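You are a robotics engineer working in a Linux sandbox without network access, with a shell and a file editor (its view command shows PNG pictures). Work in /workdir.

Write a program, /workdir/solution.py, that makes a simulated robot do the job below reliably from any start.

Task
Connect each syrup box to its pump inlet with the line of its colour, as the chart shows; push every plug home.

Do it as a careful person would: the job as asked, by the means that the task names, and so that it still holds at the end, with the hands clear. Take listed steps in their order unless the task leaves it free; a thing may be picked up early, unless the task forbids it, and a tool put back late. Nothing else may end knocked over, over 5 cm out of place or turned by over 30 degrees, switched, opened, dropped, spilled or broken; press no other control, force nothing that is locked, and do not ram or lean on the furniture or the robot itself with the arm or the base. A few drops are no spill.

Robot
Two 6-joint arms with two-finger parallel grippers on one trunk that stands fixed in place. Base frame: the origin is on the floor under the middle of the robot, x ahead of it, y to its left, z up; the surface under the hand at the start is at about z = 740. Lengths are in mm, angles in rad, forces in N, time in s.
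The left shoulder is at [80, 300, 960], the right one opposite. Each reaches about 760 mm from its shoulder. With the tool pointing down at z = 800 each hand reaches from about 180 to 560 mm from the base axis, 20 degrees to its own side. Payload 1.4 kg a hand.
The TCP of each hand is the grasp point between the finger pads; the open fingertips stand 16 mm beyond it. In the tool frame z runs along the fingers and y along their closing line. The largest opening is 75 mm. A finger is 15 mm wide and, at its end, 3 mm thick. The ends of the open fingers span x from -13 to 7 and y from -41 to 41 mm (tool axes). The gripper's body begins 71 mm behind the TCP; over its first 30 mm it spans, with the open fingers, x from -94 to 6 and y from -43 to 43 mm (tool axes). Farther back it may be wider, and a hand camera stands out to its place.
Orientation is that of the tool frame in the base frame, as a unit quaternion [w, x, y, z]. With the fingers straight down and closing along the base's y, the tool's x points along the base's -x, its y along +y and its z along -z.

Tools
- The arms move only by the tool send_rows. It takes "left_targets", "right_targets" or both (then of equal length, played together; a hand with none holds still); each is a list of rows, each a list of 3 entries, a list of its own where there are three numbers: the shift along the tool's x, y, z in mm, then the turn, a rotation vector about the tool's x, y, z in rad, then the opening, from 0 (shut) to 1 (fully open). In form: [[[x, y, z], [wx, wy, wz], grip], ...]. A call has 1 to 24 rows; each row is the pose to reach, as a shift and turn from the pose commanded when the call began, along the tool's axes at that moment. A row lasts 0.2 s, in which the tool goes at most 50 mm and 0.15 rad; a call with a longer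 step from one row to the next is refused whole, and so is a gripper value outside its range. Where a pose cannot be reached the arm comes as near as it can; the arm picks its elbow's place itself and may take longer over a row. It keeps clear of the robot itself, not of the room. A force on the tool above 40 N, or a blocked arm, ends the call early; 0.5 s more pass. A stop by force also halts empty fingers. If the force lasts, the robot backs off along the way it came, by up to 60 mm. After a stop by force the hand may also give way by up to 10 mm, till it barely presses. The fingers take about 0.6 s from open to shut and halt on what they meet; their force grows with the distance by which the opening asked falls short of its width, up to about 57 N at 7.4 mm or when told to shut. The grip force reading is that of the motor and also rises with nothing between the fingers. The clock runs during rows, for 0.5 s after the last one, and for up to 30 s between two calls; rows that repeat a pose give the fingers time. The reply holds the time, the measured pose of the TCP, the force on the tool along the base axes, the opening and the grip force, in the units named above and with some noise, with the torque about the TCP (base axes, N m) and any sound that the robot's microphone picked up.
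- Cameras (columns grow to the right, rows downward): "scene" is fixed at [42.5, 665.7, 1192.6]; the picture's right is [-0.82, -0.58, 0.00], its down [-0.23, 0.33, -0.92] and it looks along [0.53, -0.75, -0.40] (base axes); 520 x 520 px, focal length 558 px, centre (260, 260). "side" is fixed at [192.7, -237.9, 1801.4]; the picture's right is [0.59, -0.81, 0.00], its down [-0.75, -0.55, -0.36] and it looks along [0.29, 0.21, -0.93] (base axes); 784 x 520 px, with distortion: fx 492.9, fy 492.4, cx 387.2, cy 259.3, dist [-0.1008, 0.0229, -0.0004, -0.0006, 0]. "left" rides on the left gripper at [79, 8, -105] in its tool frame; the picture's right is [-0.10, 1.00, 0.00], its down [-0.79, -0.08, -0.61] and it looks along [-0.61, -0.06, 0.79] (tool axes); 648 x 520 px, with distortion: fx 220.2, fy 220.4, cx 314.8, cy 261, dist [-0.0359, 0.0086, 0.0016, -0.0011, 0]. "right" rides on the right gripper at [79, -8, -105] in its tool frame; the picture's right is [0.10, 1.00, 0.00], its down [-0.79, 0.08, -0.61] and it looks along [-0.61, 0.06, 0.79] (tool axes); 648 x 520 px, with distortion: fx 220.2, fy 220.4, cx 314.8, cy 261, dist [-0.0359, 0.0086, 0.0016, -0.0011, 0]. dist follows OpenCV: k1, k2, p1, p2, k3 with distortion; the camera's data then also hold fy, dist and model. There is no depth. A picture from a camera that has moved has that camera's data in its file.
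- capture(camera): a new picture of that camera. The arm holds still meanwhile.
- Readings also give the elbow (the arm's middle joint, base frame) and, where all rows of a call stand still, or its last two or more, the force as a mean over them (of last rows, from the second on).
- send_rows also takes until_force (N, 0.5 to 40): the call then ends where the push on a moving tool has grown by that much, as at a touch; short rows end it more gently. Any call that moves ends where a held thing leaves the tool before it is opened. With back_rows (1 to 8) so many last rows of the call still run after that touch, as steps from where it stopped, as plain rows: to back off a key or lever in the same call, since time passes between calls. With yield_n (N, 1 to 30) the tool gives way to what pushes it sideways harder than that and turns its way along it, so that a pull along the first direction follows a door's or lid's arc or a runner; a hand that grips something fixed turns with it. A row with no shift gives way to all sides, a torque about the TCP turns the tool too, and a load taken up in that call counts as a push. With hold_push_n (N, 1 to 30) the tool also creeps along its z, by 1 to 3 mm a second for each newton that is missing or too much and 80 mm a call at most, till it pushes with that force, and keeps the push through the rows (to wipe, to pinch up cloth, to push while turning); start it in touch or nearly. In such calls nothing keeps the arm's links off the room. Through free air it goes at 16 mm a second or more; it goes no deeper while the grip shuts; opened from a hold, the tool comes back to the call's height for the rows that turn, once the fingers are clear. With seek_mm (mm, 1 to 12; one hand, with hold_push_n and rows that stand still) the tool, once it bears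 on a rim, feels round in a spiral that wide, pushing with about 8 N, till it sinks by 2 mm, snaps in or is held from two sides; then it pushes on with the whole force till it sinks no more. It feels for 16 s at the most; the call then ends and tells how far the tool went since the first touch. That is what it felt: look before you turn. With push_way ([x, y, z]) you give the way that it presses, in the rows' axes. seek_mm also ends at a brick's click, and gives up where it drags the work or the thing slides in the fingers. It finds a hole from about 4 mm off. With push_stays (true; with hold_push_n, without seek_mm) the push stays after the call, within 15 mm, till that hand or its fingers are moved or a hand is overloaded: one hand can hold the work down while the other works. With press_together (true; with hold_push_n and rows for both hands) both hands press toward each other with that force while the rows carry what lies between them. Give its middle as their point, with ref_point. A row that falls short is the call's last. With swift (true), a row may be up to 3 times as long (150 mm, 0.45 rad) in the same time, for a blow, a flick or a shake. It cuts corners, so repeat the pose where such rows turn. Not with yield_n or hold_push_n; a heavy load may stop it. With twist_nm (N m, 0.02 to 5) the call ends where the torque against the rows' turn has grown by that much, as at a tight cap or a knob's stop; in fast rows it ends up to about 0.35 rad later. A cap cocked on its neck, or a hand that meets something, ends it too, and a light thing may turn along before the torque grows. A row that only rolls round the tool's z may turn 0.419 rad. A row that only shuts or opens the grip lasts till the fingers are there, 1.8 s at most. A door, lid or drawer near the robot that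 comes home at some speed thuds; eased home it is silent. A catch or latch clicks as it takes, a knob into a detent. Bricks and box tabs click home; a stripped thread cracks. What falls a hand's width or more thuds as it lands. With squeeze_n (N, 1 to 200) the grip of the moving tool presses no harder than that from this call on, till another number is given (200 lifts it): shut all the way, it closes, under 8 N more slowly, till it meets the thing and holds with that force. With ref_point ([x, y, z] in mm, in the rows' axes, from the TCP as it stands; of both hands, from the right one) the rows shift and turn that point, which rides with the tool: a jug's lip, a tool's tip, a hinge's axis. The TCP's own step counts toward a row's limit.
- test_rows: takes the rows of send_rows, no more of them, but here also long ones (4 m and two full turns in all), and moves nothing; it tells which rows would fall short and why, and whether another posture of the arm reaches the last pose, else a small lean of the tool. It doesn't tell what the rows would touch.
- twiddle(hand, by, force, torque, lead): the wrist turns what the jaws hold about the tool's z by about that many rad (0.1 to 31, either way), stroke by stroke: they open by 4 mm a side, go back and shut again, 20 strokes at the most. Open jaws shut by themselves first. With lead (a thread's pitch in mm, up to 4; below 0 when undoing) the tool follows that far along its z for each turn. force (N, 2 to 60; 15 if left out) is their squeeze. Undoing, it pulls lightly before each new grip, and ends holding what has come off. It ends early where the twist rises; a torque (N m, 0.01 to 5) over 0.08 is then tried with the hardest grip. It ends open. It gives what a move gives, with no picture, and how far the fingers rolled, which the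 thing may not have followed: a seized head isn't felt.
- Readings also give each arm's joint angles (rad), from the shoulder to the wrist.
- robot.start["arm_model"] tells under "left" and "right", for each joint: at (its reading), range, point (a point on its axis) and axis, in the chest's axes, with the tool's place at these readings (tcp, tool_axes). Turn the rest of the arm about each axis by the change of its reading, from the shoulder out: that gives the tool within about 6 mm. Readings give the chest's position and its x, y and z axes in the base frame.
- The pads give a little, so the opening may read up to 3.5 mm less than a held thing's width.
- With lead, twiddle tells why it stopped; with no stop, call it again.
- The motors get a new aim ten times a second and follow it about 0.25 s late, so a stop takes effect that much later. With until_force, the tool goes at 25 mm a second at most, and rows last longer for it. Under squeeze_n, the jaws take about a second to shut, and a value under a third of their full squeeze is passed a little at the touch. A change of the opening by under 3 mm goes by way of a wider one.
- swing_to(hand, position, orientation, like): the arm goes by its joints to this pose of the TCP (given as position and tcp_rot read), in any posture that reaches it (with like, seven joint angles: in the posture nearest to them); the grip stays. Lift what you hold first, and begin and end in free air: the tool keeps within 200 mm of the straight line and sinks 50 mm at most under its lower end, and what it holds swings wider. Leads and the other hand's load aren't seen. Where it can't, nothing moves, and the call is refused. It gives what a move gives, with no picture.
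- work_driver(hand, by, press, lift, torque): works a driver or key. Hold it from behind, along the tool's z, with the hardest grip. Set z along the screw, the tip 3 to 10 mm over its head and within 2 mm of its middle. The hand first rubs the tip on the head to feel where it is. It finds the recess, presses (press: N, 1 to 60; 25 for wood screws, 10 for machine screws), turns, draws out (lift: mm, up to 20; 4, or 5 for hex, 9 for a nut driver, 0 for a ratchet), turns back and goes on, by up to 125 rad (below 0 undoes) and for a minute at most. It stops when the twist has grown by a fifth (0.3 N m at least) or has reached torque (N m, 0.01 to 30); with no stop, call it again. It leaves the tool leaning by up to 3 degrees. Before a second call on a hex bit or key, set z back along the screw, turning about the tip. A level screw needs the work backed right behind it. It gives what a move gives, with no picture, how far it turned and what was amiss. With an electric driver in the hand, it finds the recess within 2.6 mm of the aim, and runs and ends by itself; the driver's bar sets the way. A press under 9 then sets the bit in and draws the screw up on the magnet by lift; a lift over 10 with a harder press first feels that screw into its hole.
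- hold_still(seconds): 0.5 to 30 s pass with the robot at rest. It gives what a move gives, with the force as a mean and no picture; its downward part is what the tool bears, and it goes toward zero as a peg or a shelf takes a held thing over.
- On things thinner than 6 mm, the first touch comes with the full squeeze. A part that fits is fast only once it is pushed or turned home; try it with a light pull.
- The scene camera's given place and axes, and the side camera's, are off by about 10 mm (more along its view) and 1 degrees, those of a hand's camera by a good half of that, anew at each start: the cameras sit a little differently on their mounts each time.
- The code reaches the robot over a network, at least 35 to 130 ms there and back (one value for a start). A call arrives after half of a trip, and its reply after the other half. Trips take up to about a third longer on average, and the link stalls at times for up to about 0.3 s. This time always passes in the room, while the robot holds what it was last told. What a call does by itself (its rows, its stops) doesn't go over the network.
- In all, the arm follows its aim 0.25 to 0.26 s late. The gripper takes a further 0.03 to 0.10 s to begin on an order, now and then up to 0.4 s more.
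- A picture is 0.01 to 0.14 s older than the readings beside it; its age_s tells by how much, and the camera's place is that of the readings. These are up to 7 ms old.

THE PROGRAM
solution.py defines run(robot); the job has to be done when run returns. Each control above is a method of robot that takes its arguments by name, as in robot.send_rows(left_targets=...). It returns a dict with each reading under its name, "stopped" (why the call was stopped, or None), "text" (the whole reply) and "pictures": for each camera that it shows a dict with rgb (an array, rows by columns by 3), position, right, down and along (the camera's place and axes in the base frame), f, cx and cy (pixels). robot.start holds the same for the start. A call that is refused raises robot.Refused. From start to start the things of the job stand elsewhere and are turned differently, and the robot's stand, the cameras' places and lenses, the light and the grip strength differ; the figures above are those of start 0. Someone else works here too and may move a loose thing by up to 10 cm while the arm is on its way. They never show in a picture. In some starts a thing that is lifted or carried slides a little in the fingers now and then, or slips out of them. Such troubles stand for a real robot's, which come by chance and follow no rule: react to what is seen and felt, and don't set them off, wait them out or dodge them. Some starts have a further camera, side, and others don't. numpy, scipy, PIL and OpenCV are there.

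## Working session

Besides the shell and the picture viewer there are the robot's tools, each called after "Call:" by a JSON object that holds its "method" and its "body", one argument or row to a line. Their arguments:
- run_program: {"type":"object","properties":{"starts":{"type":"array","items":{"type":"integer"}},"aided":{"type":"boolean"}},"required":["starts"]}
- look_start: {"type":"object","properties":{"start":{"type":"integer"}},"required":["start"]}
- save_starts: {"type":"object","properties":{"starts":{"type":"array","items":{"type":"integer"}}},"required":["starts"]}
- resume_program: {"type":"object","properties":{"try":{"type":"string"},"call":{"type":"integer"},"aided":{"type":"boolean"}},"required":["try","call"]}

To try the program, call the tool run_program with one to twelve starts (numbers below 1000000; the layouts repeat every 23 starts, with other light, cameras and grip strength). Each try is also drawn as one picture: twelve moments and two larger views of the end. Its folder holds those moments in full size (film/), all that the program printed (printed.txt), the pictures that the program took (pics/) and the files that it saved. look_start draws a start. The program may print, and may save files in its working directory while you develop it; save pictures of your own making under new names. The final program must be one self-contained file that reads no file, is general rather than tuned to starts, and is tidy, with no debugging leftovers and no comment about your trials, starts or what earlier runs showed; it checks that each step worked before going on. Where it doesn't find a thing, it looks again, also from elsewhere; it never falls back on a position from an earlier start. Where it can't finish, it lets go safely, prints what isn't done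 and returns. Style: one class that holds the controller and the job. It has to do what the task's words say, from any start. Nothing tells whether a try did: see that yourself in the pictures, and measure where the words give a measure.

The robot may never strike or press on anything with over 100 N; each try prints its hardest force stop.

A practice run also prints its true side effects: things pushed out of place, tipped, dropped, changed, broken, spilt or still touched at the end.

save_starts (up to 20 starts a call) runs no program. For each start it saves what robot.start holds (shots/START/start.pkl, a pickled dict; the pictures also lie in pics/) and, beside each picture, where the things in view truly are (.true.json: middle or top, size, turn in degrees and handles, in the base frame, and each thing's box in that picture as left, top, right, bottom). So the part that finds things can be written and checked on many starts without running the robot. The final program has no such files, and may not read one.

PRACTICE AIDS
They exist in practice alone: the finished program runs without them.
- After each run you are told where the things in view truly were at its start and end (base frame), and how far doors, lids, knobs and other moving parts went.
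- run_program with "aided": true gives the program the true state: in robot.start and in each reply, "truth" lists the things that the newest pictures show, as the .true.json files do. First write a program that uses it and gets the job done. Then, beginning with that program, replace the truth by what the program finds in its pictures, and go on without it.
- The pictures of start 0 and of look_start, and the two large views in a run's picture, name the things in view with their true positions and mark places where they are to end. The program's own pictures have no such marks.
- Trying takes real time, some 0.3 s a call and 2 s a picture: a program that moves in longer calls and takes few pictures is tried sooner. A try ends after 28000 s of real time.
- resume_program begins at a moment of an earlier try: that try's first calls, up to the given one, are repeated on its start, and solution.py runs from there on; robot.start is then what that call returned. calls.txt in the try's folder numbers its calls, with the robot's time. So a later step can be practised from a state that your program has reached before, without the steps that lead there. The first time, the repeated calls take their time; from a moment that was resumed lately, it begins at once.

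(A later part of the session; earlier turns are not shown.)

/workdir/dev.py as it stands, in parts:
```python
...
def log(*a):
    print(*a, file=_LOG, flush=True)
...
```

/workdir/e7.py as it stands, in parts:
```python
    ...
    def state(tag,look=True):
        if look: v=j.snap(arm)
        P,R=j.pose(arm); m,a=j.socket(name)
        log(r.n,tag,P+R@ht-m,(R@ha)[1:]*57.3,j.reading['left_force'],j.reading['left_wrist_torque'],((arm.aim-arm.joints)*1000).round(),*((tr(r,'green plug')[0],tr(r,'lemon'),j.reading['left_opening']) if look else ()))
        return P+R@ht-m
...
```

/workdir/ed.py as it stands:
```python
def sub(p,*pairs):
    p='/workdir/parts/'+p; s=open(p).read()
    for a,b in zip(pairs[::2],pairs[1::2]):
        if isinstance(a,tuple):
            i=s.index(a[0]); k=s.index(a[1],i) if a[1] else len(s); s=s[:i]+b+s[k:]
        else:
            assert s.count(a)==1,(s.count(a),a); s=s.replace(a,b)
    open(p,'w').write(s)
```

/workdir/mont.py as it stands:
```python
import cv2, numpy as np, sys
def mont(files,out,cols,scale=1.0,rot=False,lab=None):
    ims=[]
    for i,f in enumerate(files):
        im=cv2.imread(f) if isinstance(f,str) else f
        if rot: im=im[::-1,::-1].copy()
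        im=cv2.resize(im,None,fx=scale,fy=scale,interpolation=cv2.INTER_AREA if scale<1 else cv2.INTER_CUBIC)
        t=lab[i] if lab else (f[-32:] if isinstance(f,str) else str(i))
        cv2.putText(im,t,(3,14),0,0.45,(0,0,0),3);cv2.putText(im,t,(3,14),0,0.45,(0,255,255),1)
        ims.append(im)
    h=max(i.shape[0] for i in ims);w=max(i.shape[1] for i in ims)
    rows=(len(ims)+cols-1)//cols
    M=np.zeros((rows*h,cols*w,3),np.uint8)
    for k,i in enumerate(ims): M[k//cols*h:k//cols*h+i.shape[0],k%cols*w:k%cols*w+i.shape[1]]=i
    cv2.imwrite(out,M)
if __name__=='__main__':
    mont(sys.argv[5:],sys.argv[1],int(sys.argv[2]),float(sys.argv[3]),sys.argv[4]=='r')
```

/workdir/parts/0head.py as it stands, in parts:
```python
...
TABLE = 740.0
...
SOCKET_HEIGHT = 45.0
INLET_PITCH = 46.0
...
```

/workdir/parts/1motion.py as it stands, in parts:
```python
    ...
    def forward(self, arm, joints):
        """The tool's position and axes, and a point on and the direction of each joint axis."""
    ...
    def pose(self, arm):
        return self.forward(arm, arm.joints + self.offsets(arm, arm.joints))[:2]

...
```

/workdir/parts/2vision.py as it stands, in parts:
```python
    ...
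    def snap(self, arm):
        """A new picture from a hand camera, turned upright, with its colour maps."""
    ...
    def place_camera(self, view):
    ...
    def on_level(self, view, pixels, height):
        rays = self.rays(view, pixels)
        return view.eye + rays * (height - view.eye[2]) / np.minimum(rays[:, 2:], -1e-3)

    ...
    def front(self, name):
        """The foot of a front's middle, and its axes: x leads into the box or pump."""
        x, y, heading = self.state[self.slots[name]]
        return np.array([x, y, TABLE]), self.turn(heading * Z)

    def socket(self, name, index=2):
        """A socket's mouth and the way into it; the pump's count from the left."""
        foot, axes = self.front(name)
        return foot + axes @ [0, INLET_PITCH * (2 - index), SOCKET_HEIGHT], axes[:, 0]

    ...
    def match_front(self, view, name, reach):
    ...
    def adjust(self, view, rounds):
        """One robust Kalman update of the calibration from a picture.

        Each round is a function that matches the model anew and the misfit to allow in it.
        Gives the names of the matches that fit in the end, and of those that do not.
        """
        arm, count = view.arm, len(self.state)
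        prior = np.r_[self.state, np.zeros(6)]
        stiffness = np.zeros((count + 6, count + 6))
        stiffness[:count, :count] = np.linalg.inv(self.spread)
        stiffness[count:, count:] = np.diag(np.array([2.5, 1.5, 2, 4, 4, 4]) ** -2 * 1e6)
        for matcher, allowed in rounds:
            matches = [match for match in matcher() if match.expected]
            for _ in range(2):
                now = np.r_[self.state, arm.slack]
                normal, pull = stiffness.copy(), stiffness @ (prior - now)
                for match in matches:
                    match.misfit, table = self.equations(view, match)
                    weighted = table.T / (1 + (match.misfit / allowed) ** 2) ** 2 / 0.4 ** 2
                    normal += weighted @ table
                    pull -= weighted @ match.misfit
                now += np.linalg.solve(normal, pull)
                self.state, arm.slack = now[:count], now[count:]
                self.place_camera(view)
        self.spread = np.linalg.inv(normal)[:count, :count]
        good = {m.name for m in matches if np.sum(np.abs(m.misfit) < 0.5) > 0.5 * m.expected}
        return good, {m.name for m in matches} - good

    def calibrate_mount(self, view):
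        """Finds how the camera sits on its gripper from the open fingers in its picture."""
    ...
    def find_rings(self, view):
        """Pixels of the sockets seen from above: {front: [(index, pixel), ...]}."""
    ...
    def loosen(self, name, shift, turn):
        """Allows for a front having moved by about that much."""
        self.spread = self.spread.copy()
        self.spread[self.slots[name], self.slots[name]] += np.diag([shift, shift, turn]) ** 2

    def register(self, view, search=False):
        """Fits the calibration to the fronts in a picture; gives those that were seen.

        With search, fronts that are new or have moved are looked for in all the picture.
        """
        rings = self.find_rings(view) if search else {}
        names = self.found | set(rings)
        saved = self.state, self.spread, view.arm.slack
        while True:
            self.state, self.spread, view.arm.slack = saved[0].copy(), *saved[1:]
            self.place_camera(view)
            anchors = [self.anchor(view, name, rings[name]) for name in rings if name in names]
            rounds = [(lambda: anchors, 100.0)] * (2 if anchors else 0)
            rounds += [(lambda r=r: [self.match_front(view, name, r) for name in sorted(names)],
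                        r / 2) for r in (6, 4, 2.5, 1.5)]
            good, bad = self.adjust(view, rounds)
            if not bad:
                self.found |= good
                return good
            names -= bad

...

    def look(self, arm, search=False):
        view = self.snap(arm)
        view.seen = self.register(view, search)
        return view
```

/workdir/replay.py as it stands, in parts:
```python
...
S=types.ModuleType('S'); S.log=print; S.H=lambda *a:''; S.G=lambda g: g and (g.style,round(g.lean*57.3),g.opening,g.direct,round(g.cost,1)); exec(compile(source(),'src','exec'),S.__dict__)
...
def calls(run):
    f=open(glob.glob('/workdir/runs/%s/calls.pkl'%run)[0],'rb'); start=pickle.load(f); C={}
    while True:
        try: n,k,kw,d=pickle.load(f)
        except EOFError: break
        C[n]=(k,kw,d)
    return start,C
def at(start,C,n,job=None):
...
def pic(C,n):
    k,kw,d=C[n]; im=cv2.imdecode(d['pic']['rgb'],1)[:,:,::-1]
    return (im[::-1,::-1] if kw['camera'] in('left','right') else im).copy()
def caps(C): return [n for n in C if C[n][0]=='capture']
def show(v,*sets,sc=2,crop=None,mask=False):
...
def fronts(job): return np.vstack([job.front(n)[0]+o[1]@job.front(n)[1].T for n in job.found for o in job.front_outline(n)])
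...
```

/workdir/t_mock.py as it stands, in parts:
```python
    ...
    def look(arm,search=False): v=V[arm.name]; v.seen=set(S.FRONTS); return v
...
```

```bash
cd /workdir && cat runs/015*/log.txt | grep "STOPPED\|~" | sed -E 's/#[0-9]+ //; s/\((left|right) hand\)//' | cut -c1-150 | sort | uniq -c | sort -rn | head -20
cat > lg.sh <<'E'
#!/bin/bash
# lg.sh run from-pattern lines
grep -v "^   ?" runs/$1/log.txt | grep -m1 -A$3 -- "$2" | sed -E 's/ +/ /g; s/\[ /[/g; s/ False$//; s/np.float64//g; s/stopped in (row [0-9]+).*blocked.*/\1/' | cut -c1-200 | awk '/^ F|^#/{printf "%s",$0; next} {printf "\n%s",$0}'; echo
E
chmod +x lg.sh; ./lg.sh 015_start1 "HANDLE 401" 62;  ./lg.sh 015_start5 "HANDLE 205" 4; ./lg.sh 015_start5 "HANDLE 399" 5; ./lg.sh 015_start15 "HANDLE 349" 5
```

```text
    113   ~ heard: snap
    107 STOPPED stopped in row 2 : the arm was blocked; the commanded pose is now the measured one
     32 STOPPED stopped in row 7 : the arm was blocked; the commanded pose is now the measured one
     31 STOPPED stopped in row 8 : the arm was blocked; the commanded pose is now the measured one
     14 STOPPED stopped in row 9 : the arm was blocked; the commanded pose is now the measured one
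     13 STOPPED stopped in row 6 : the arm was blocked; the commanded pose is now the measured one
      8 STOPPED stopped in row 10 : the arm was blocked; the commanded pose is now the measured one
      3 STOPPED stopped in row 1 : the force on the tool passed its limit at 40 N (the readings are from after the stop); the commanded pose is now the measur
      2 STOPPED stopped in row 5 : the arm was blocked; the commanded pose is now the measured one
      2 STOPPED stopped in row 2 : the arm was blocked (hand on something outside); the commanded pose is now the measured one
      1 STOPPED stopped in row 9 : the arm was blocked (hand on something outside); the commanded pose is now the measured one
      1 STOPPED stopped in row 6 : the force on the tool passed its limit at 47 N (the readings are from after the stop); the commanded pose is now the measur
      1 STOPPED stopped in row 5 : the force on the tool passed its limit at 40 N (the readings are from after the stop); the commanded pose is now the measur
      1   ~ the left wrist leant on something, up to 5 N
      1   ~ left hand out of reach, approached as far as the arm can: row 19 (row 19: the arm would meet the robot's body; short by 8.0 mm and 0.017 rad)

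HANDLE 401 606.4 red pump ('left', 1, 40) lean0 sk0 o33 direct 0.0
 look_for 403 [(array([1.75, -0.24, -0.4 ]), -20, (1.3), (0.9))]
 clasp 406 ('left', 1, 40) lean0 sk0 o33 direct 0.0 -3.0 [1.69 -1.39 4.21] width 16.7
 present 409 True [532.67 163.13 0.01] held [-6.01 0. 14.75] 41.0 true-est [15.1 -0.21 -0.32] yaw -93.0/-0.5 tilt 90/90.9
 hold 409 [2. 0.3 -0.5] 0.0 0.5
 gap 11 412 True [-14.31 -2.21 0.42]
 gap 5 414 True [-5.5 1.31 0.39]
 hold 414 [0. 0.3 0.25] 2.0 0.85
 peck 415 [0. 1.6] [0.31 0.01 -1.96] F 3.0 [1. 0.78 -0.73] [-3.1, -1.8, 0.0] F 6.5 [2.04 1.68 0.12] [-6.6, -0.8, -1.0] F 10.0 [3.22 2.76 1.16] [-12.8, 1.0, -1.3]
 peck 420 [0. -0.6] [-0.15 -0.79 -2.95] F 3.0 [0.85 -0.37 -1.82] [-2.8, -0.8, 0.0] F 6.5 [2.08 1.05 -0.83] [-8.2, 0.3, 1.0] F 10.0 [3.22 1.75 -0.08] [-11.6, 0.4, 0.3]
 peck 425 [2. 1.6] [0.01 0.78 -2.77] F 3.0 [0.84 1.59 -2.21] [-3.3, 1.2, -0.9] F 6.5 [2.09 2.78 -1.24] [-8.7, -0.7, -0.9] F 10.0 [3.25 3.62 -0.63] [-12.9, 0.1, -0.7]
 peck 430 [-2. 1.6] [-0.2 -2.77 -0.39] F 3.0 [1. -1.99 -0.08] [-5.1, -0.6, 1.1] F 6.5 [2.3 -0.96 1.16] [-8.1, 0.5, -0.1] F 10.0 [3.46 0.13 1.97] [-11.8, 0.4, -0.8]
 peck 435 [0. 4.6] [-0.55 0.14 1.29] F 3.0 [3.38 1.19 3.42] [-1.9, 0.0, -1.7] F 6.5 [4.56 2.27 4.26] [-4.6, 0.2, -2.5] F 10.0 [8.35 3.25 4.89] [-8.3, 0.3, -3.5] F 10.0 [12.31 3.43 4.69] [-8.5, 0.4, -4.7] F 10.0 [13.36 3.63 4.49] [-11.5, 1.0, -1.9]#441 STOPPED row 2 F 13.5 [10.71 0.07 2.18] [-1.2, 0.0, 0.9]#443 STOPPED row 7 F 17.0 [10.79 0.06 2.29] [-1.9, 0.6, 0.8]#445 STOPPED row 8 F 20.5 [11. 0.3 2.29] [-2.1, -0.5, 1.0]#447 STOPPED row 9 F 24.0 [11.29 -0.13 2.28] [-0.4, -0.4, 1.2] F -2.5 [9.78 -2.45 3.24] [4.5, -2.2, -3.0]
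 INSERT FAILED 453
HANDLE 458 682.0 red pump push_home
 at 0.8958333333333334 [-8.36 0.47 0.58] F 3.0 [11.59 3.18 12.61] [-4.1, 0.6, -1.0] F 6.5 [12.74 4.19 13.51] [-7.5, -0.2, -2.0] F 10.0 [14.33 5.33 14.34] [-10.8, 0.9, -0.8] F 13.5 [15.96 6.28 15.32] [-14.9, 0.4, -0.8]#467 STOPPED row 2 F 17.0 [12.36 1.93 12.13] [-0.1, 0.0, -1.1]#469 STOPPED row 7 F 20.5 [12.26 2.31 12.13] [-0.5, 0.0, 0.9]#471 STOPPED row 8 F 24.0 [12.35 2.32 12.13] [-0.5, -0.5, 0.1]
HANDLE 480 712.1 red pump push_home
 at 0.8541666666666666 [-7.82 0.15 0.22] F 3.0 [9.08 3.28 3.58] [-4.2, 2.1, -0.5] F 6.5 [10.07 4.58 4.47] [-8.8, 0.0, 0.7] F 10.0 [11.4 5.72 5.34] [-11.8, 1.3, 0.2] F 13.5 [12.67 6.65 6.18] [-15.3, 0.2, -0.1]#489 STOPPED row 2 F 17.0 [9.26 2.31 3.39] [-2.4, -0.1, 2.1]#491 STOPPED row 7 F 20.5 [9.36 2.51 3.29] [-1.6, 0.2, 1.1]#493 STOPPED row 8

HANDLE 205 304.2 green green ('right', 1, 40) lean0 sk0 o33 direct 0.0
 look_for 207 [(array([0.1 , -0.38, -0.4 ]), -34, (1.42), (0.88))]#209 STOPPED stopped in row 5 (right hand): the force on the tool passed its limit at 40 N (the readings are from after the stop); the commanded pose is now the measured one
 PICK FAILED
HANDLE 216 319.6 orange orange ('right', 1, 40) lean0 sk0 o33 direct 0.0

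HANDLE 399 591.2 green green ('right', 1, 40) lean0 sk0 o33 direct 0.0
 look_for 401 [(array([0.06, -0.13, -0.33]), -29, (1.4), (0.81))]#404 STOPPED stopped in row 1 (right hand): the force on the tool passed its limit at 40 N (the readings are from after the stop); the commanded pose is now the measured one
 clasp 405 ('right', 1, 40) lean0 sk0 o33 direct 0.0 -3.0 [-0.96 0.07 3.58] width 22.7
 clasp 408 ('right', 1, 40) lean0 sk0 o33 direct 0.0 5.5 [1.41 0.3 0.9 ] width 16.5
 present 411 True [501.03 -433.87 0.01] held [-2.13 -0. 19.9 ] 40.4 true-est [-5.46 -1.37 0.94] yaw -93.0/0.8 tilt 90/89.6

HANDLE 349 531.1 blue pump ('left', 1, 40) lean0 sk0 o33 direct 0.0
 look_for 351 [(array([0.58, 0.48, -0.45]), 37, (1.39), (0.81))]#354 STOPPED stopped in row 1 (left hand): the force on the tool passed its limit at 40 N (the readings are from after the stop); the commanded pose is now the measured one
 clasp 355 ('left', 1, 40) lean0 sk0 o33 direct 0.0 -3.0 [-1.04 -1.17 3.53] width 21.6
 clasp 358 ('left', 1, 40) lean0 sk0 o33 direct 0.0 5.5 [0.08 -0.7 -0.54] width 16.6
 present 361 True [503.6 104.1 -0.02] held [-4.17 0. 19.69] 40.0 true-est [-8.04 6.18 1.44] yaw 89.0/-0.8 tilt 91/89.8
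```

```bash
cd /workdir && cat > t_f.py <<'E'
from replay import *
A=[]
for run in sorted(glob.glob('runs/015*')):
    start,C=calls(run[5:]); j,_=at(start,C,caps(C)[3])
    for n,(k,kw,d) in C.items():
        if k!='send_rows' or kw.get('swift'): continue
        h='left' if 'left_targets' in kw else 'right'; q=np.array(d[h+'_joint angles'])[S.JOINTS]; f=np.linalg.norm(d[h+'_force'])
        P,R,piv,ax=j.forward(j.arms[h],q); J=np.c_[np.cross(ax,P-piv)/200,ax]; sv=np.linalg.svd(J)[1][-1]
        A.append((sv,f,np.linalg.det(J)))
        if f>22 or 'force' in str(d['stopped']): print(run[9:],n,h,np.array(d[h+'_position']).round(),q,np.array(d[h+'_force']).round(),round(sv,3),round(A[-1][2],2),'STOP' if d['stopped'] else '')
A=np.array(A)
for a,b in zip([0,.02,.04,.06,.08,.1,.15,.2,.3],[.02,.04,.06,.08,.1,.15,.2,.3,1]):
    m=(A[:,0]>=a)&(A[:,0]<b)
    if m.any(): print(a,m.sum(),np.percentile(A[m,1],[50,90,100]),np.percentile(A[m,2],[0,50,100]))
E
python3 t_f.py
```

```text
start15 354 left [397. 432. 750.] [-0.31  0.48  2.44 -0.4   1.77  0.26] [-1.  0.  0.] 0.4 1.97 STOP
start15 393 left [304. 492. 751.] [-0.54  0.38  2.63 -0.46  1.92  0.44] [-0.  0.  0.] 0.368 1.34 STOP
start5 209 right [ 314. -344.  756.] [-0.    0.24  2.83 -0.49  1.96  0.49] [-3.  0.  4.] 0.327 -0.81 STOP
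start5 381 right [ 314. -338.  755.] [ 0.02  0.25  2.85 -0.53  1.95  0.5 ] [-4. -0.  6.] 0.318 -0.78 STOP
start5 404 right [ 321. -310.  756.] [ 0.15  0.27  2.84 -0.55  2.    0.56] [ 0. -0. -1.] 0.312 -0.78 STOP
0.06 1 [2.54 2.54 2.54] [-0.89 -0.89 -0.89]
0.1 6 [3.16 6.16 7.11] [-1.95 -1.63  1.87]
0.15 50 [3.95 7.03 8.7 ] [-2.58 -2.19  2.53]
0.2 206 [ 4.17  6.2  17.62] [-3.56  2.6   3.29]
0.3 2921 [ 2.85  5.25 20.53] [-3.56 -0.96  3.62]
```

```bash
cd /workdir && cat > t_f.py <<'E'
from replay import *
for run in sorted(glob.glob('runs/015*')):
    start,C=calls(run[5:])
    n=[n for n in C if C[n][0]=='send_rows' and C[n][2]['left_position'][2]>1050][0]; d=C[n][2]
    print(run[9:],n,np.round(d['left_position']),np.array(d['left_joint angles'])[S.JOINTS],np.round(d['right_position']),np.round(d['right_elbow']),np.round(start['left_position']),np.round(start['pictures']['scene']['position']))
    if '16' in run[9:]: mont([pic(C,m) for m in caps(C)[5:7]]+[np.asarray(start['pictures']['scene'])[:,:,::-1].copy()],'tmp/a.jpg',3,0.7)
E
python3 t_f.py
```

```text
start1 13 [ 491.   79. 1104.] [0.65 0.18 1.49 0.48 2.17 0.3 ] [ 398. -300.  883.] [ 201. -301. 1194.] [ 304.  252. 1019.] [ -65.  889. 1089.]
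start10 14 [ 454.   44. 1079.] [0.75 0.2  1.47 0.62 2.21 0.46] [ 280. -185. 1018.] [  96. -285. 1223.] [ 306.  300. 1014.] [ 296. -900. 1385.]
start14 14 [ 505.   41. 1082.] [0.67 0.35 1.28 0.6  2.13 0.39] [ 276. -186. 1017.] [  94. -285. 1227.] [ 261.   71. 1020.] [ 221.  756. 1089.]
start15 13 [ 453.   41. 1078.] [0.75 0.21 1.45 0.64 2.17 0.44] [ 284. -432. 1014.] [ 107. -325. 1221.] [ 296.  151. 1018.] [ 327.  273. 1846.]
start16 13 [ 494.   38. 1094.] [0.7  0.29 1.35 0.56 2.18 0.47] [ 262.  -64. 1018.] [ 126. -237. 1216.] [ 303.  143. 1018.] [ 105. 1221. 1296.]Traceback (most recent call last):
  File "/workdir/t_f.py", line 6, in <module>
    if '16' in run[9:]: mont([pic(C,m) for m in caps(C)[5:7]]+[np.asarray(start['pictures']['scene'])[:,:,::-1].copy()],'tmp/a.jpg',3,0.7)
                                                               ~~~~~~~~~~~~~~~~~~~~~~~~~~~~~~~~~~~~~~^^^^^^^^^^
IndexError: too many indices for array: array is 0-dimensional, but 3 were indexed
```

View /workdir/tmp/a.jpg

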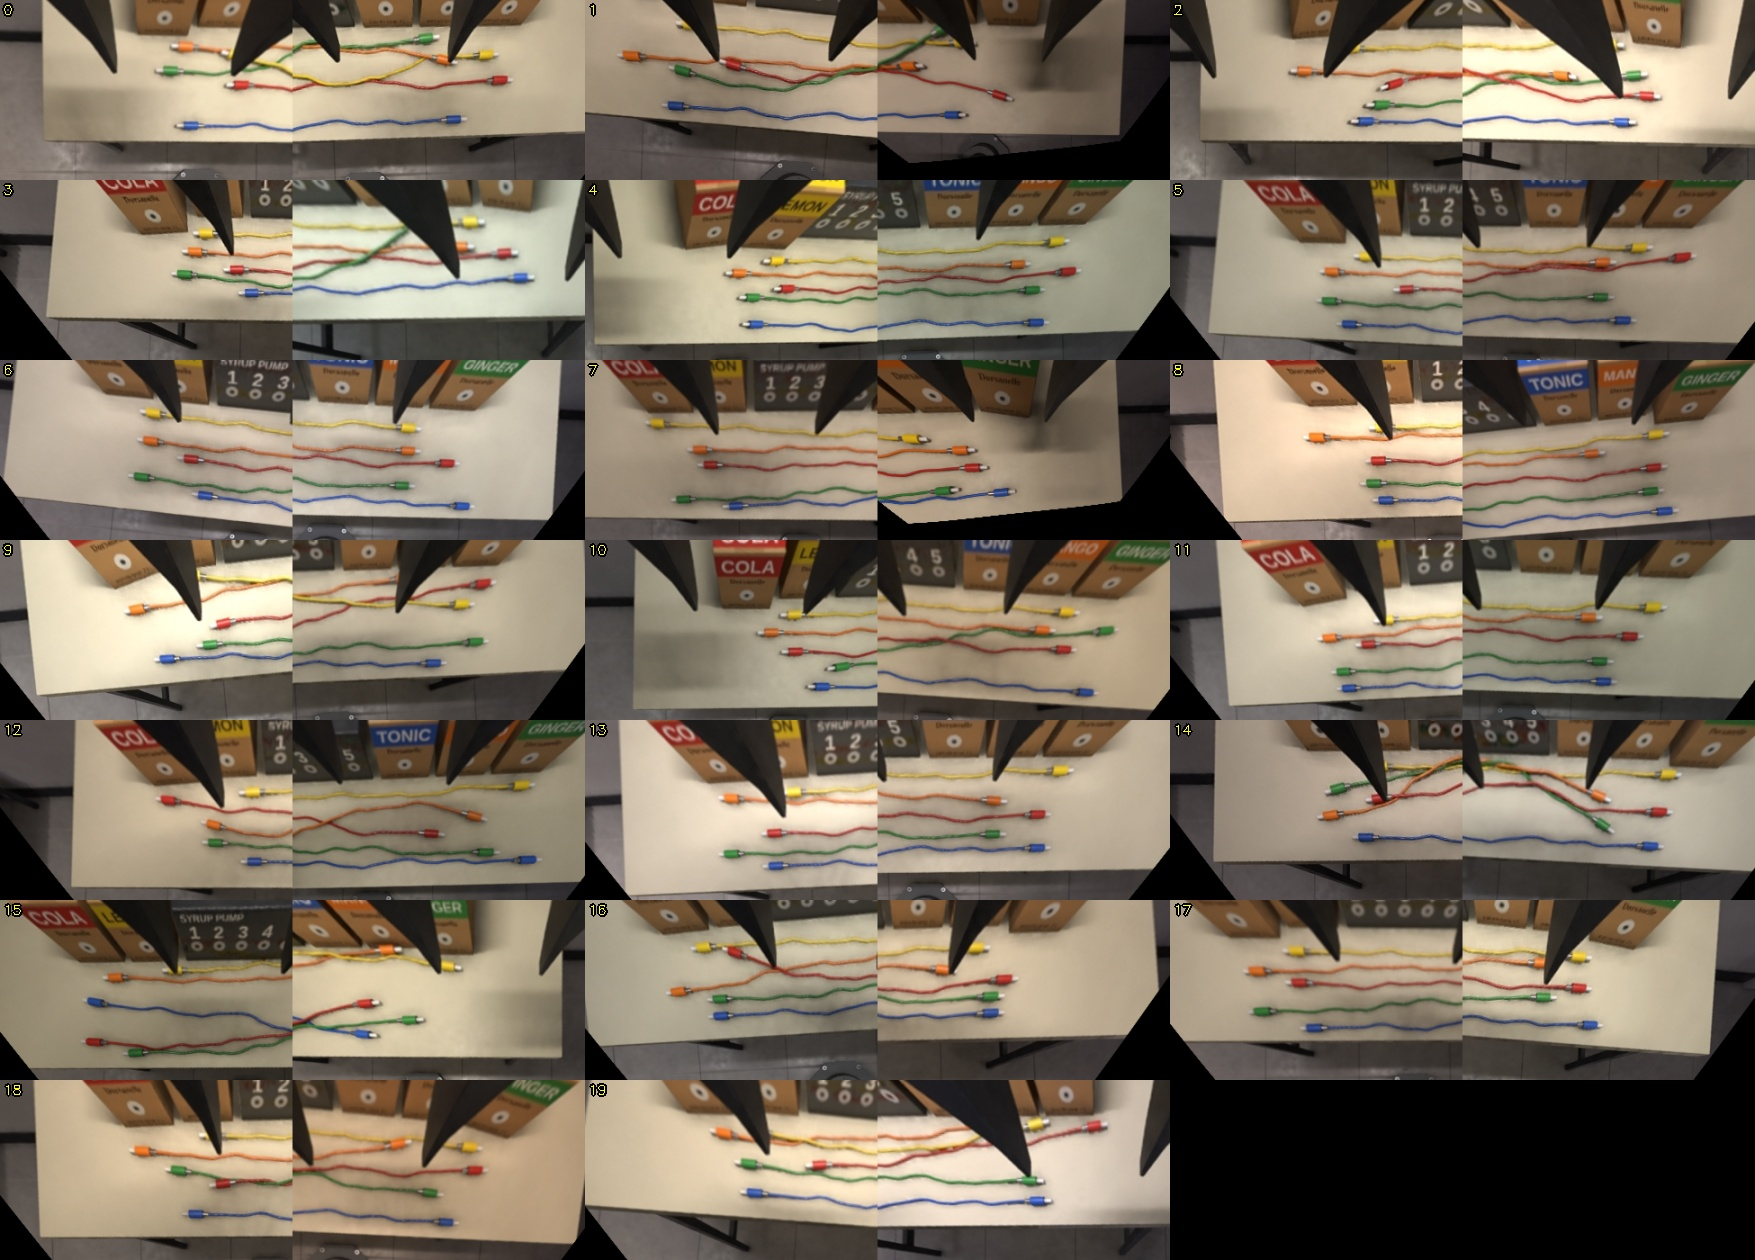

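```bash
cd /workdir && head -1 runs/015_start14/log.txt | cut -c1-200; cat > t_f.py <<'E'
from replay import *
start,C=calls('015_start14'); ims=[];lab=[]
for n in caps(C)[:24]:
    j,arm=at(start,C,n); pre=j.state[arm.slot].copy(); v=j.look(arm,True); print(n,arm.name,sorted(x[0] for x in v.seen),pre*np.r_[[57.3]*7,1,1,1,[57.3]*3])
    if n in (12,39,44,66): ims.append(show(v,fronts(j),sc=1,mask=True)); lab.append(str(n))
mont(ims,'tmp/a.jpg',2,1,lab=lab)
E
python3 t_f.py
```

```text
[[555.0, 313.0, 3.0], [558.0, 161.0, 1.0], [563.0, -233.0, 1.0], [564.0, -358.0, 1.0], [550.0, -493.0, 1.0], [560.0, -36.0, 1.0]] {'red': np.int64(2), 'yellow': np.int64(3), 'blue': np.int64(0), 'oran
2 left ['o'] [0. 0. 0. 0. 0. 0. 0. 0. 0. 0. 0. 0. 0.]
4 right ['g'] [0. 0. 0. 0. 0. 0. 0. 0. 0. 0. 0. 0. 0.]
7 left ['b', 'o', 'p', 'r', 'y'] [0.   0.   0.   0.   0.   0.   0.   0.27 1.25 0.66 0.53 0.31 0.6 ]
9 left ['b', 'p', 'r', 'y'] [ 0.02 -0.13  0.26 -1.65  0.71 -0.58  0.09  0.28  1.25  0.68  0.53  0.3   0.6 ]
11 left ['p', 'r', 'y'] [ 0.02 -0.15  0.06 -1.55  0.74 -0.31 -0.02  0.34  1.1   0.69  0.49  0.28  0.56]
13 left ['p', 'r', 'y'] [ 0.02 -0.24  0.1  -1.54  0.7  -0.31 -0.06  0.28  1.17  0.67  0.51  0.31  0.58]
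15 left [] [ 0.02 -0.26  0.07 -1.27  0.66 -0.29  0.14  0.25  1.16  0.66  0.5   0.33  0.58]
17 left ['b', 'p', 'r', 'y'] [ 0.02 -0.26  0.07 -1.27  0.66 -0.29  0.14  0.25  1.16  0.66  0.5   0.33  0.58]
19 right ['b', 'g', 'o', 'p', 'y'] [ 0.    0.    0.    0.    0.    0.    0.    9.87 -3.92 -5.48  0.1   0.42 -0.75]
21 right ['b', 'o', 'p', 'y'] [ 0.09 -0.59  0.34 -3.22  1.49 -1.25  0.41  9.92 -3.9  -5.44  0.1   0.39 -0.75]
23 right ['b', 'g', 'o', 'p'] [-0.01 -0.33 -0.3  -3.97 -0.54 -3.21 -0.45 10.03 -3.82 -5.36  0.12  0.33 -0.73]
25 right ['b', 'g', 'o', 'p', 'y'] [ 0.02 -0.16 -0.35 -4.03 -0.52 -3.2  -0.38 10.07 -3.69 -5.35  0.15  0.32 -0.69]
27 right ['b', 'g', 'o', 'p', 'r', 'y'] [-0.22 -0.39 -0.24 -3.92 -0.57 -3.27 -0.54 10.   -3.71 -5.43  0.15  0.36 -0.7 ]
29 left ['b', 'p', 'r'] [-2.94 -0.03 -0.17 -1.45  0.74 -0.07 -0.11  0.19  1.33  0.71  0.54  0.34  0.63]
31 right ['b', 'g', 'o', 'p', 'r', 'y'] [ 0.13 -0.71  0.16 -3.87 -0.69 -3.54 -0.16 10.08 -3.82 -5.48  0.12  0.33 -0.72]
33 left ['r', 'y'] [-2.98 -0.01 -0.25 -1.42  0.71  0.02 -0.16  0.18  1.41  0.71  0.57  0.34  0.65]
39 left ['b', 'o', 'r', 'y'] [-3.25 -0.06 -0.2  -1.42  0.65 -0.03 -0.15  0.15  1.26  0.75  0.52  0.35  0.61]
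42 left ['b', 'r', 'y'] [-3.25 -0.03 -0.16 -1.39  0.69 -0.09 -0.03  0.17  1.33  0.78  0.54  0.34  0.63]
44 left ['b', 'r', 'y'] [-3.26 -0.03 -0.13 -1.36  0.71 -0.13  0.06  0.18  1.37  0.8   0.55  0.33  0.64]
51 left ['b', 'o', 'p', 'r', 'y'] [-3.27 -0.06 -0.08 -1.33  0.73 -0.17  0.12  0.19  1.37  0.81  0.55  0.32  0.64]
53 right ['g', 'o', 'p', 'r', 'y'] [ 0.24 -0.73  0.2  -3.9  -0.7  -3.49 -0.15 10.09 -3.77 -5.52  0.13  0.33 -0.71]
55 right ['g', 'o'] [ 0.22 -0.72  0.15 -3.88 -0.7  -3.45 -0.18 10.09 -3.81 -5.51  0.12  0.33 -0.72]
61 right ['g', 'o', 'p', 'y'] [ 0.22 -0.64  0.09 -4.01 -0.81 -3.55 -0.16  9.95 -3.56 -5.62  0.19  0.42 -0.66]
64 right ['o', 'p', 'y'] [ 0.18 -0.56  0.11 -4.12 -0.79 -3.56 -0.07  9.92 -3.67 -5.66  0.16  0.44 -0.69]
```

View /workdir/tmp/a.jpg

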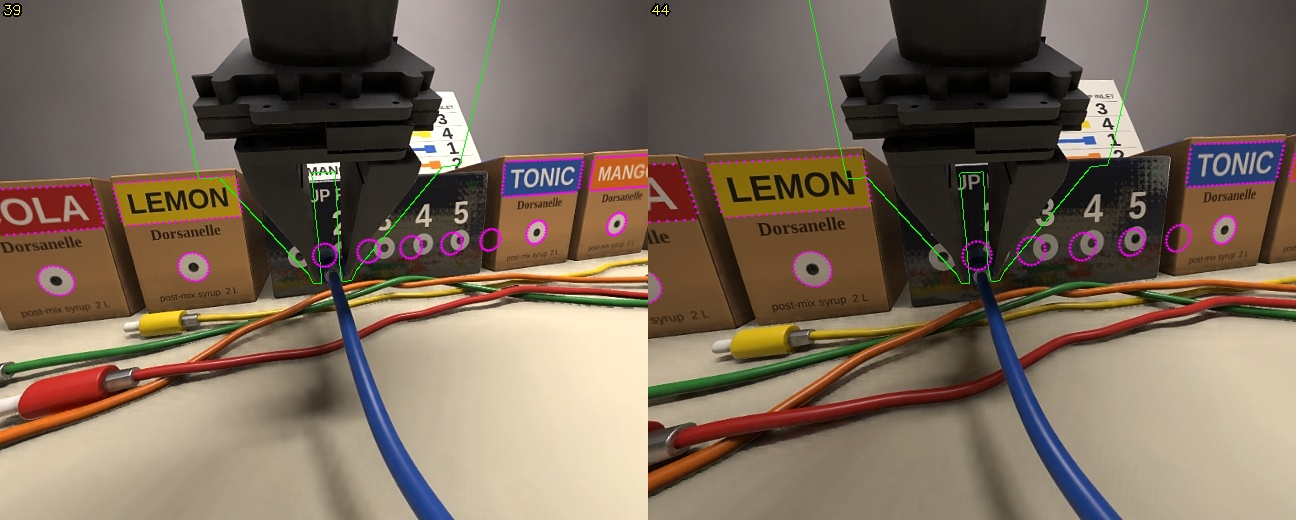

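```bash
cd /workdir && cat > t_f.py <<'E'
from replay import *
start,C=calls('015_start14'); ims=[];lab=[]
for n in caps(C)[10:23]:
    j,arm=at(start,C,n); v=j.snap(arm); R=j.find_rings(v); R={k[0]:[int(x) for x in j.on_level(v,np.array([p for _,p in r]),785).mean(0)[:2]] for k,r in R.items()}
    m=caps(C)[caps(C).index(n)+1]; j2,_=at(start,C,m); print(n,arm.name[0],' | '.join('%d %d %d'%tuple(r) for r in j2.state[26:].reshape(6,3)*[1,1,57.3]),R)
    if n in (27,29,31,39): R=j.find_rings(v); j.register(v,True); ims.append(show(v,fronts(j),[p for r in R.values() for _,p in r],sc=1,crop=(0,100,648,330))); lab.append(str(n))
mont(ims,'tmp/a.jpg',2,1.2,lab=lab)
E
python3 t_f.py
```

```text
23 r 552 290 0 | 564 160 0 | 566 -234 0 | 566 -359 0 | 551 -494 0 | 565 -37 0 {'b': [567, -233], 'o': [567, -358], 'p': [566, -33]}
25 r 552 289 0 | 565 157 0 | 565 -236 0 | 565 -361 0 | 549 -496 0 | 565 -39 0 {'y': [568, 161], 'b': [568, -235], 'o': [568, -360], 'g': [547, -488], 'p': [567, -38]}
27 r 554 313 3 | 557 161 0 | 562 -233 0 | 564 -358 0 | 550 -492 0 | 560 -35 0 {'y': [556, 152], 'b': [557, -238], 'o': [557, -362], 'g': [543, -494]}
29 l 554 313 3 | 557 160 0 | 584 -205 3 | 563 -358 0 | 550 -492 0 | 573 -8 3 {'r': [554, 311], 'b': [576, -200], 'p': [568, -8]}
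31 r 556 286 0 | 557 161 0 | 562 -233 0 | 563 -358 0 | 549 -492 0 | 560 -35 0 {'r': [553, 277], 'y': [557, 158], 'b': [562, -235], 'o': [562, -361], 'g': [551, -496], 'p': [558, -39]}
33 l 556 286 0 | 557 161 0 | 562 -233 0 | 563 -358 0 | 549 -492 0 | 560 -35 0 {'r': [552, 312], 'y': [563, 193]}
39 l 551 311 4 | 558 187 2 | 580 -206 3 | 587 -330 2 | 549 -492 0 | 560 -35 0 {'r': [541, 298], 'y': [564, 193], 'b': [616, -243], 'o': [623, -380]}
42 l 551 313 4 | 559 188 2 | 582 -204 3 | 589 -328 2 | 549 -492 0 | 560 -35 0 {'y': [565, 197], 'b': [592, -214]}
44 l 551 313 4 | 559 189 2 | 582 -203 3 | 590 -328 2 | 549 -492 0 | 559 -35 0 {'y': [566, 193], 'b': [591, -218]}
51 l 551 314 4 | 559 190 2 | 584 -205 3 | 590 -327 2 | 549 -492 0 | 571 -6 3 {'r': [546, 316], 'b': [570, -190], 'p': [560, 1]}
53 r 555 287 0 | 556 161 0 | 584 -204 3 | 563 -357 1 | 550 -492 0 | 559 -35 0 {'r': [552, 294], 'y': [553, 166], 'o': [564, -353], 'g': [551, -488], 'p': [557, -30]}
55 r 554 287 0 | 556 162 0 | 585 -204 3 | 564 -357 1 | 550 -491 0 | 559 -34 0 {'o': [570, -365], 'g': [553, -498]}
61 r 555 288 0 | 558 161 0 | 585 -204 3 | 564 -356 1 | 551 -491 0 | 561 -35 0 {'y': [578, 202], 'o': [567, -354], 'p': [581, -13]}
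```

```bash
cd /workdir && cp -r parts tmp/parts015 && cat > /tmp/p.py <<'E'
from ed import sub
sub('2vision.py',('    def register(self','    def look(self'),'''    def register(self, view, names, rings):
        """Fits the calibration to the fronts in a picture, leaving out those that do not fit.

        Those in rings are sought there, the others where they were. Gives those that fit.
        """
        names = names | set(rings)
        saved = self.state, self.spread, view.arm.slack
        while True:
            self.state, self.spread, view.arm.slack = saved[0].copy(), *saved[1:]
            self.place_camera(view)
            anchors = [self.anchor(view, name, rings[name]) for name in rings if name in names]
            rounds = [(lambda: anchors, 100.0)] * (2 if anchors else 0)
            rounds += [(lambda r=r: [self.match_front(view, name, r) for name in sorted(names)],
                        r / 2) for r in (6, 4, 2.5, 1.5)]
            good, bad = self.adjust(view, rounds)
            if not bad:
                self.found |= good
                return good
            names -= bad

    def anchor(self, view, name, rings):
        """A match of a front's ring centres; the front is put there if it is new or has moved."""
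        pixels = np.array([pixel for _, pixel in rings])
        place = self.on_level(view, pixels, TABLE + SOCKET_HEIGHT).mean(axis=0)
        doubt = 500 * np.sqrt(np.trace(self.spread[view.arm.slot, view.arm.slot][:6, :6]))
        moved = view.seen or np.linalg.norm(place - self.socket(name)[0]) > 12 + doubt
        if name not in self.found or name != "pump" and moved:
            self.state[self.slots[name]] = place[0], place[1], 0.0
            self.loosen(name, 50, 0.2)
        rows = [[0, INLET_PITCH * (2 - index), SOCKET_HEIGHT, *pixel, *normal]
                for index, pixel in rings for normal in np.eye(2)]
        return Record(name=name, rows=np.array(rows), expected=len(rows))

''',('    def look(self',None),'''    def look(self, arm, search=False):
        """Takes a picture and calibrates by it; with search it also finds new and moved fronts."""
        view = self.snap(arm)
        saved = self.state, self.spread
        view.seen = self.register(view, self.found, {})
        rings = self.find_rings(view) if search else {}
        rings = {name: pixels for name, pixels in rings.items() if name not in view.seen}
        if rings:
            self.state, self.spread = saved
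            view.seen = self.register(view, view.seen or self.found, rings)
        return view

''','< 750\n            shown','< FAR\n            shown','np.array([2.5, 1.5, 2, 4, 4, 4]) ** -2 * 1e6','np.array(SLK) ** -2 * 1e6')
E
PYTHONPATH=. python3 /tmp/p.py
cat > t_reg.py <<'E'
from replay import *
import re,os,time
S.log=lambda *a:None
S.FAR,S.SLK=eval(os.environ.get('P','750,[2.5, 1.5, 2, 4, 4, 4]'))
cv2.setNumThreads(1)
for run in sorted(r for p in sys.argv[1:] for r in glob.glob('runs/'+p)):
    start,C=calls(run[5:]); ev={}; fr=None; t0=time.time()
    for l in open(run+'/log.txt'):
        t=l.split()
        if t[0]=='HANDLE': fr=t[4]
        if t[0]=='present': ev[int(t[1])]=(fr,2,.02)
        if t[0]=='gap': ev[int(t[2])]=(fr,.5,.005)
        if t[0] in('DONE','INSERT') and fr!='pump': ev[min([n for n in caps(C) if n>int(t[-1])],default=0)]=(fr,5,.08)
        if t[0]=='look_for': ev[int(t[1])]=None
    j,_=at(start,C,caps(C)[0]); un=[]; X=[]; jump=[]; ns=0
    for i,n in enumerate(caps(C)):
        j,arm=at(start,C,n,j); st=pickle.loads(C[n][2]['job']); j.ports=st['ports']; arm.held=st['arms'][arm.name].held
        if i<2: j.calibrate_mount(j.snap(arm)); continue
        e=ev.get(n,0)
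        if e: j.loosen(*e)
        p0=j.pose(arm)[0]-j.front('pump')[0]; v=j.look(arm,e==0 or bool(e and e[1]>1)); ns+=len(v.seen)
        if i>12: X.append(np.r_[j.state[41:43],j.state[43]*57.3,j.state[0]*57.3,j.state[13]*57.3]); jump.append(j.pose(arm)[0]-j.front('pump')[0]-p0)
        if e and e[1]<3 and e[0] not in v.seen: un.append(n)
    X=np.array(X); print(run[9:],'unseen',un,'seen %.2f'%(ns/i),'pump',X.mean(0).round(1),np.ptp(X,axis=0).round(1),'jump',np.std(jump,0).round(1),np.abs(jump).max(0).round(1),'%.2fs'%((time.time()-t0)/i),flush=True)
E
export OMP_NUM_THREADS=1 OPENBLAS_NUM_THREADS=1
(python3 t_reg.py '015*' > tmp/r1.txt 2>&1 &  P='620,[4.,3,4,8,8,8]' python3 t_reg.py '015*' > tmp/r2.txt 2>&1; wait); cat tmp/r1.txt; echo; cat tmp/r2.txt
```

```text
start1 unseen [344] seen 3.80 pump [531.6 161.3   0.4  -1.2  -0.7] [2.7 3.2 0.8 0.5 0.7] jump [1.9 2.  1.4] [6.4 6.8 5.9] 0.10s
start10 unseen [] seen 3.23 pump [498.8 -51.   -1.2   1.6  -1.1] [1.7 3.1 1.  0.4 0.4] jump [1.  1.7 1. ] [5.4 5.8 5.8] 0.09s
start14 unseen [197] seen 4.25 pump [558.3 -29.5   1.1  -0.7   1. ] [2.3 2.3 0.5 0.4 0.4] jump [1.1 2.2 1.1] [3.1 6.6 4.1] 0.09s
start15 unseen [] seen 4.03 pump [503.3 104.3  -0.9   1.6  -0.4] [2.5 2.3 0.6 0.3 0.4] jump [1.3 1.9 0.9] [5.  7.5 4. ] 0.09s
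start16 unseen [] seen 3.97 pump [542.7 129.9   1.9  -1.9   2.1] [1.5 2.9 0.8 0.5 0.5] jump [1.2 2.3 1.2] [4.7 6.  6.3] 0.09s
start19 unseen [] seen 3.75 pump [560.1  -1.   -1.6   0.9  -1.7] [1.9 2.5 1.1 0.4 0.3] jump [1.3 1.8 0.7] [4.3 6.  2.8] 0.09s
start2 unseen [] seen 3.80 pump [553.   11.7  -0.    0.5   0.5] [1.4 2.8 0.6 0.3 0.3] jump [1.1 1.7 0.8] [4.1 6.7 3.7] 0.09s
start5 unseen [] seen 3.79 pump [500.4  12.9   0.1   0.3  -0.5] [2.2 2.6 0.8 0.4 0.2] jump [1.2 1.6 1. ] [3.7 5.4 3.4] 0.08s
start6 unseen [] seen 3.79 pump [491.   51.8  -1.3   0.9  -0.7] [2.9 1.3 0.9 0.3 0.2] jump [1.6 1.8 1. ] [4.8 6.5 3.9] 0.09s
start7 unseen [] seen 3.79 pump [496.2 165.3   0.5   0.    0.8] [1.3 1.2 0.7 0.2 0.2] jump [1.3 1.5 0.7] [3.4 6.7 2.6] 0.08s
start8 unseen [] seen 3.63 pump [505.7 -19.1   1.9  -3.1   1.3] [1.9 5.3 0.7 0.8 0.8] jump [1.  1.6 0.7] [3.2 5.1 2.8] 0.08s
start9 unseen [] seen 3.94 pump [542.1  17.2   0.7  -0.4   0.8] [1.3 2.4 0.7 0.4 0.4] jump [1.  1.6 0.7] [3.8 4.6 2.2] 0.08s

start1 unseen [189, 192, 194, 344] seen 3.45 pump [531.3 161.5   0.3  -1.3  -0.6] [3.2 4.  0.9 0.5 0.9] jump [2.2 1.8 1.9] [7.  6.  7.2] 0.09s
start10 unseen [] seen 3.12 pump [498.8 -50.2  -1.1   1.6  -0.9] [2.  3.5 0.9 0.5 0.4] jump [1.2 1.8 1. ] [6.  6.2 5.9] 0.09s
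start14 unseen [197] seen 3.91 pump [558.4 -29.4   1.1  -0.7   1. ] [1.8 3.  0.6 0.5 0.4] jump [1.1 2.2 1.2] [3.1 6.  4.5] 0.09s
start15 unseen [38] seen 3.87 pump [503.7 104.4  -0.9   1.6  -0.3] [1.6 2.  0.5 0.3 0.3] jump [1.2 2.  0.9] [4.8 7.5 3.6] 0.09s
start16 unseen [] seen 3.79 pump [542.7 129.    1.8  -1.8   2.1] [1.7 3.3 0.9 0.7 0.6] jump [1.1 2.3 1.2] [4.5 5.6 6.2] 0.09s
start19 unseen [] seen 3.61 pump [560.4  -0.5  -1.5   0.8  -1.7] [2.  3.  1.1 0.5 0.3] jump [1.5 2.  0.8] [5.4 7.  3.1] 0.09s
start2 unseen [] seen 3.69 pump [553.   11.3  -0.    0.6   0.4] [1.7 1.9 0.6 0.2 0.3] jump [1.4 2.1 1.1] [7.7 7.7 6.3] 0.08s
start5 unseen [] seen 3.82 pump [500.4  12.7   0.1   0.3  -0.5] [2.  2.3 0.8 0.3 0.2] jump [1.2 1.8 1. ] [3.6 5.5 3.4] 0.08s
start6 unseen [] seen 3.79 pump [491.   52.3  -1.2   0.8  -0.7] [3.1 1.5 0.9 0.3 0.2] jump [1.8 1.9 1.1] [5.4 6.5 3.4] 0.08s
start7 unseen [292] seen 3.77 pump [496.6 165.1   0.5   0.    0.8] [1.5 1.9 0.7 0.3 0.4] jump [1.5 1.9 0.8] [4.6 7.5 3. ] 0.08s
start8 unseen [] seen 3.58 pump [505.7 -19.9   1.8  -3.    1.3] [2.  6.8 0.7 1.1 1. ] jump [1.1 1.6 1. ] [3.5 5.1 3.4] 0.08s
start9 unseen [] seen 3.66 pump [542.1  17.    0.7  -0.4   0.8] [1.3 3.1 0.7 0.6 0.5] jump [1.3 1.8 0.9] [5.4 5.3 5.1] 0.08s
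```

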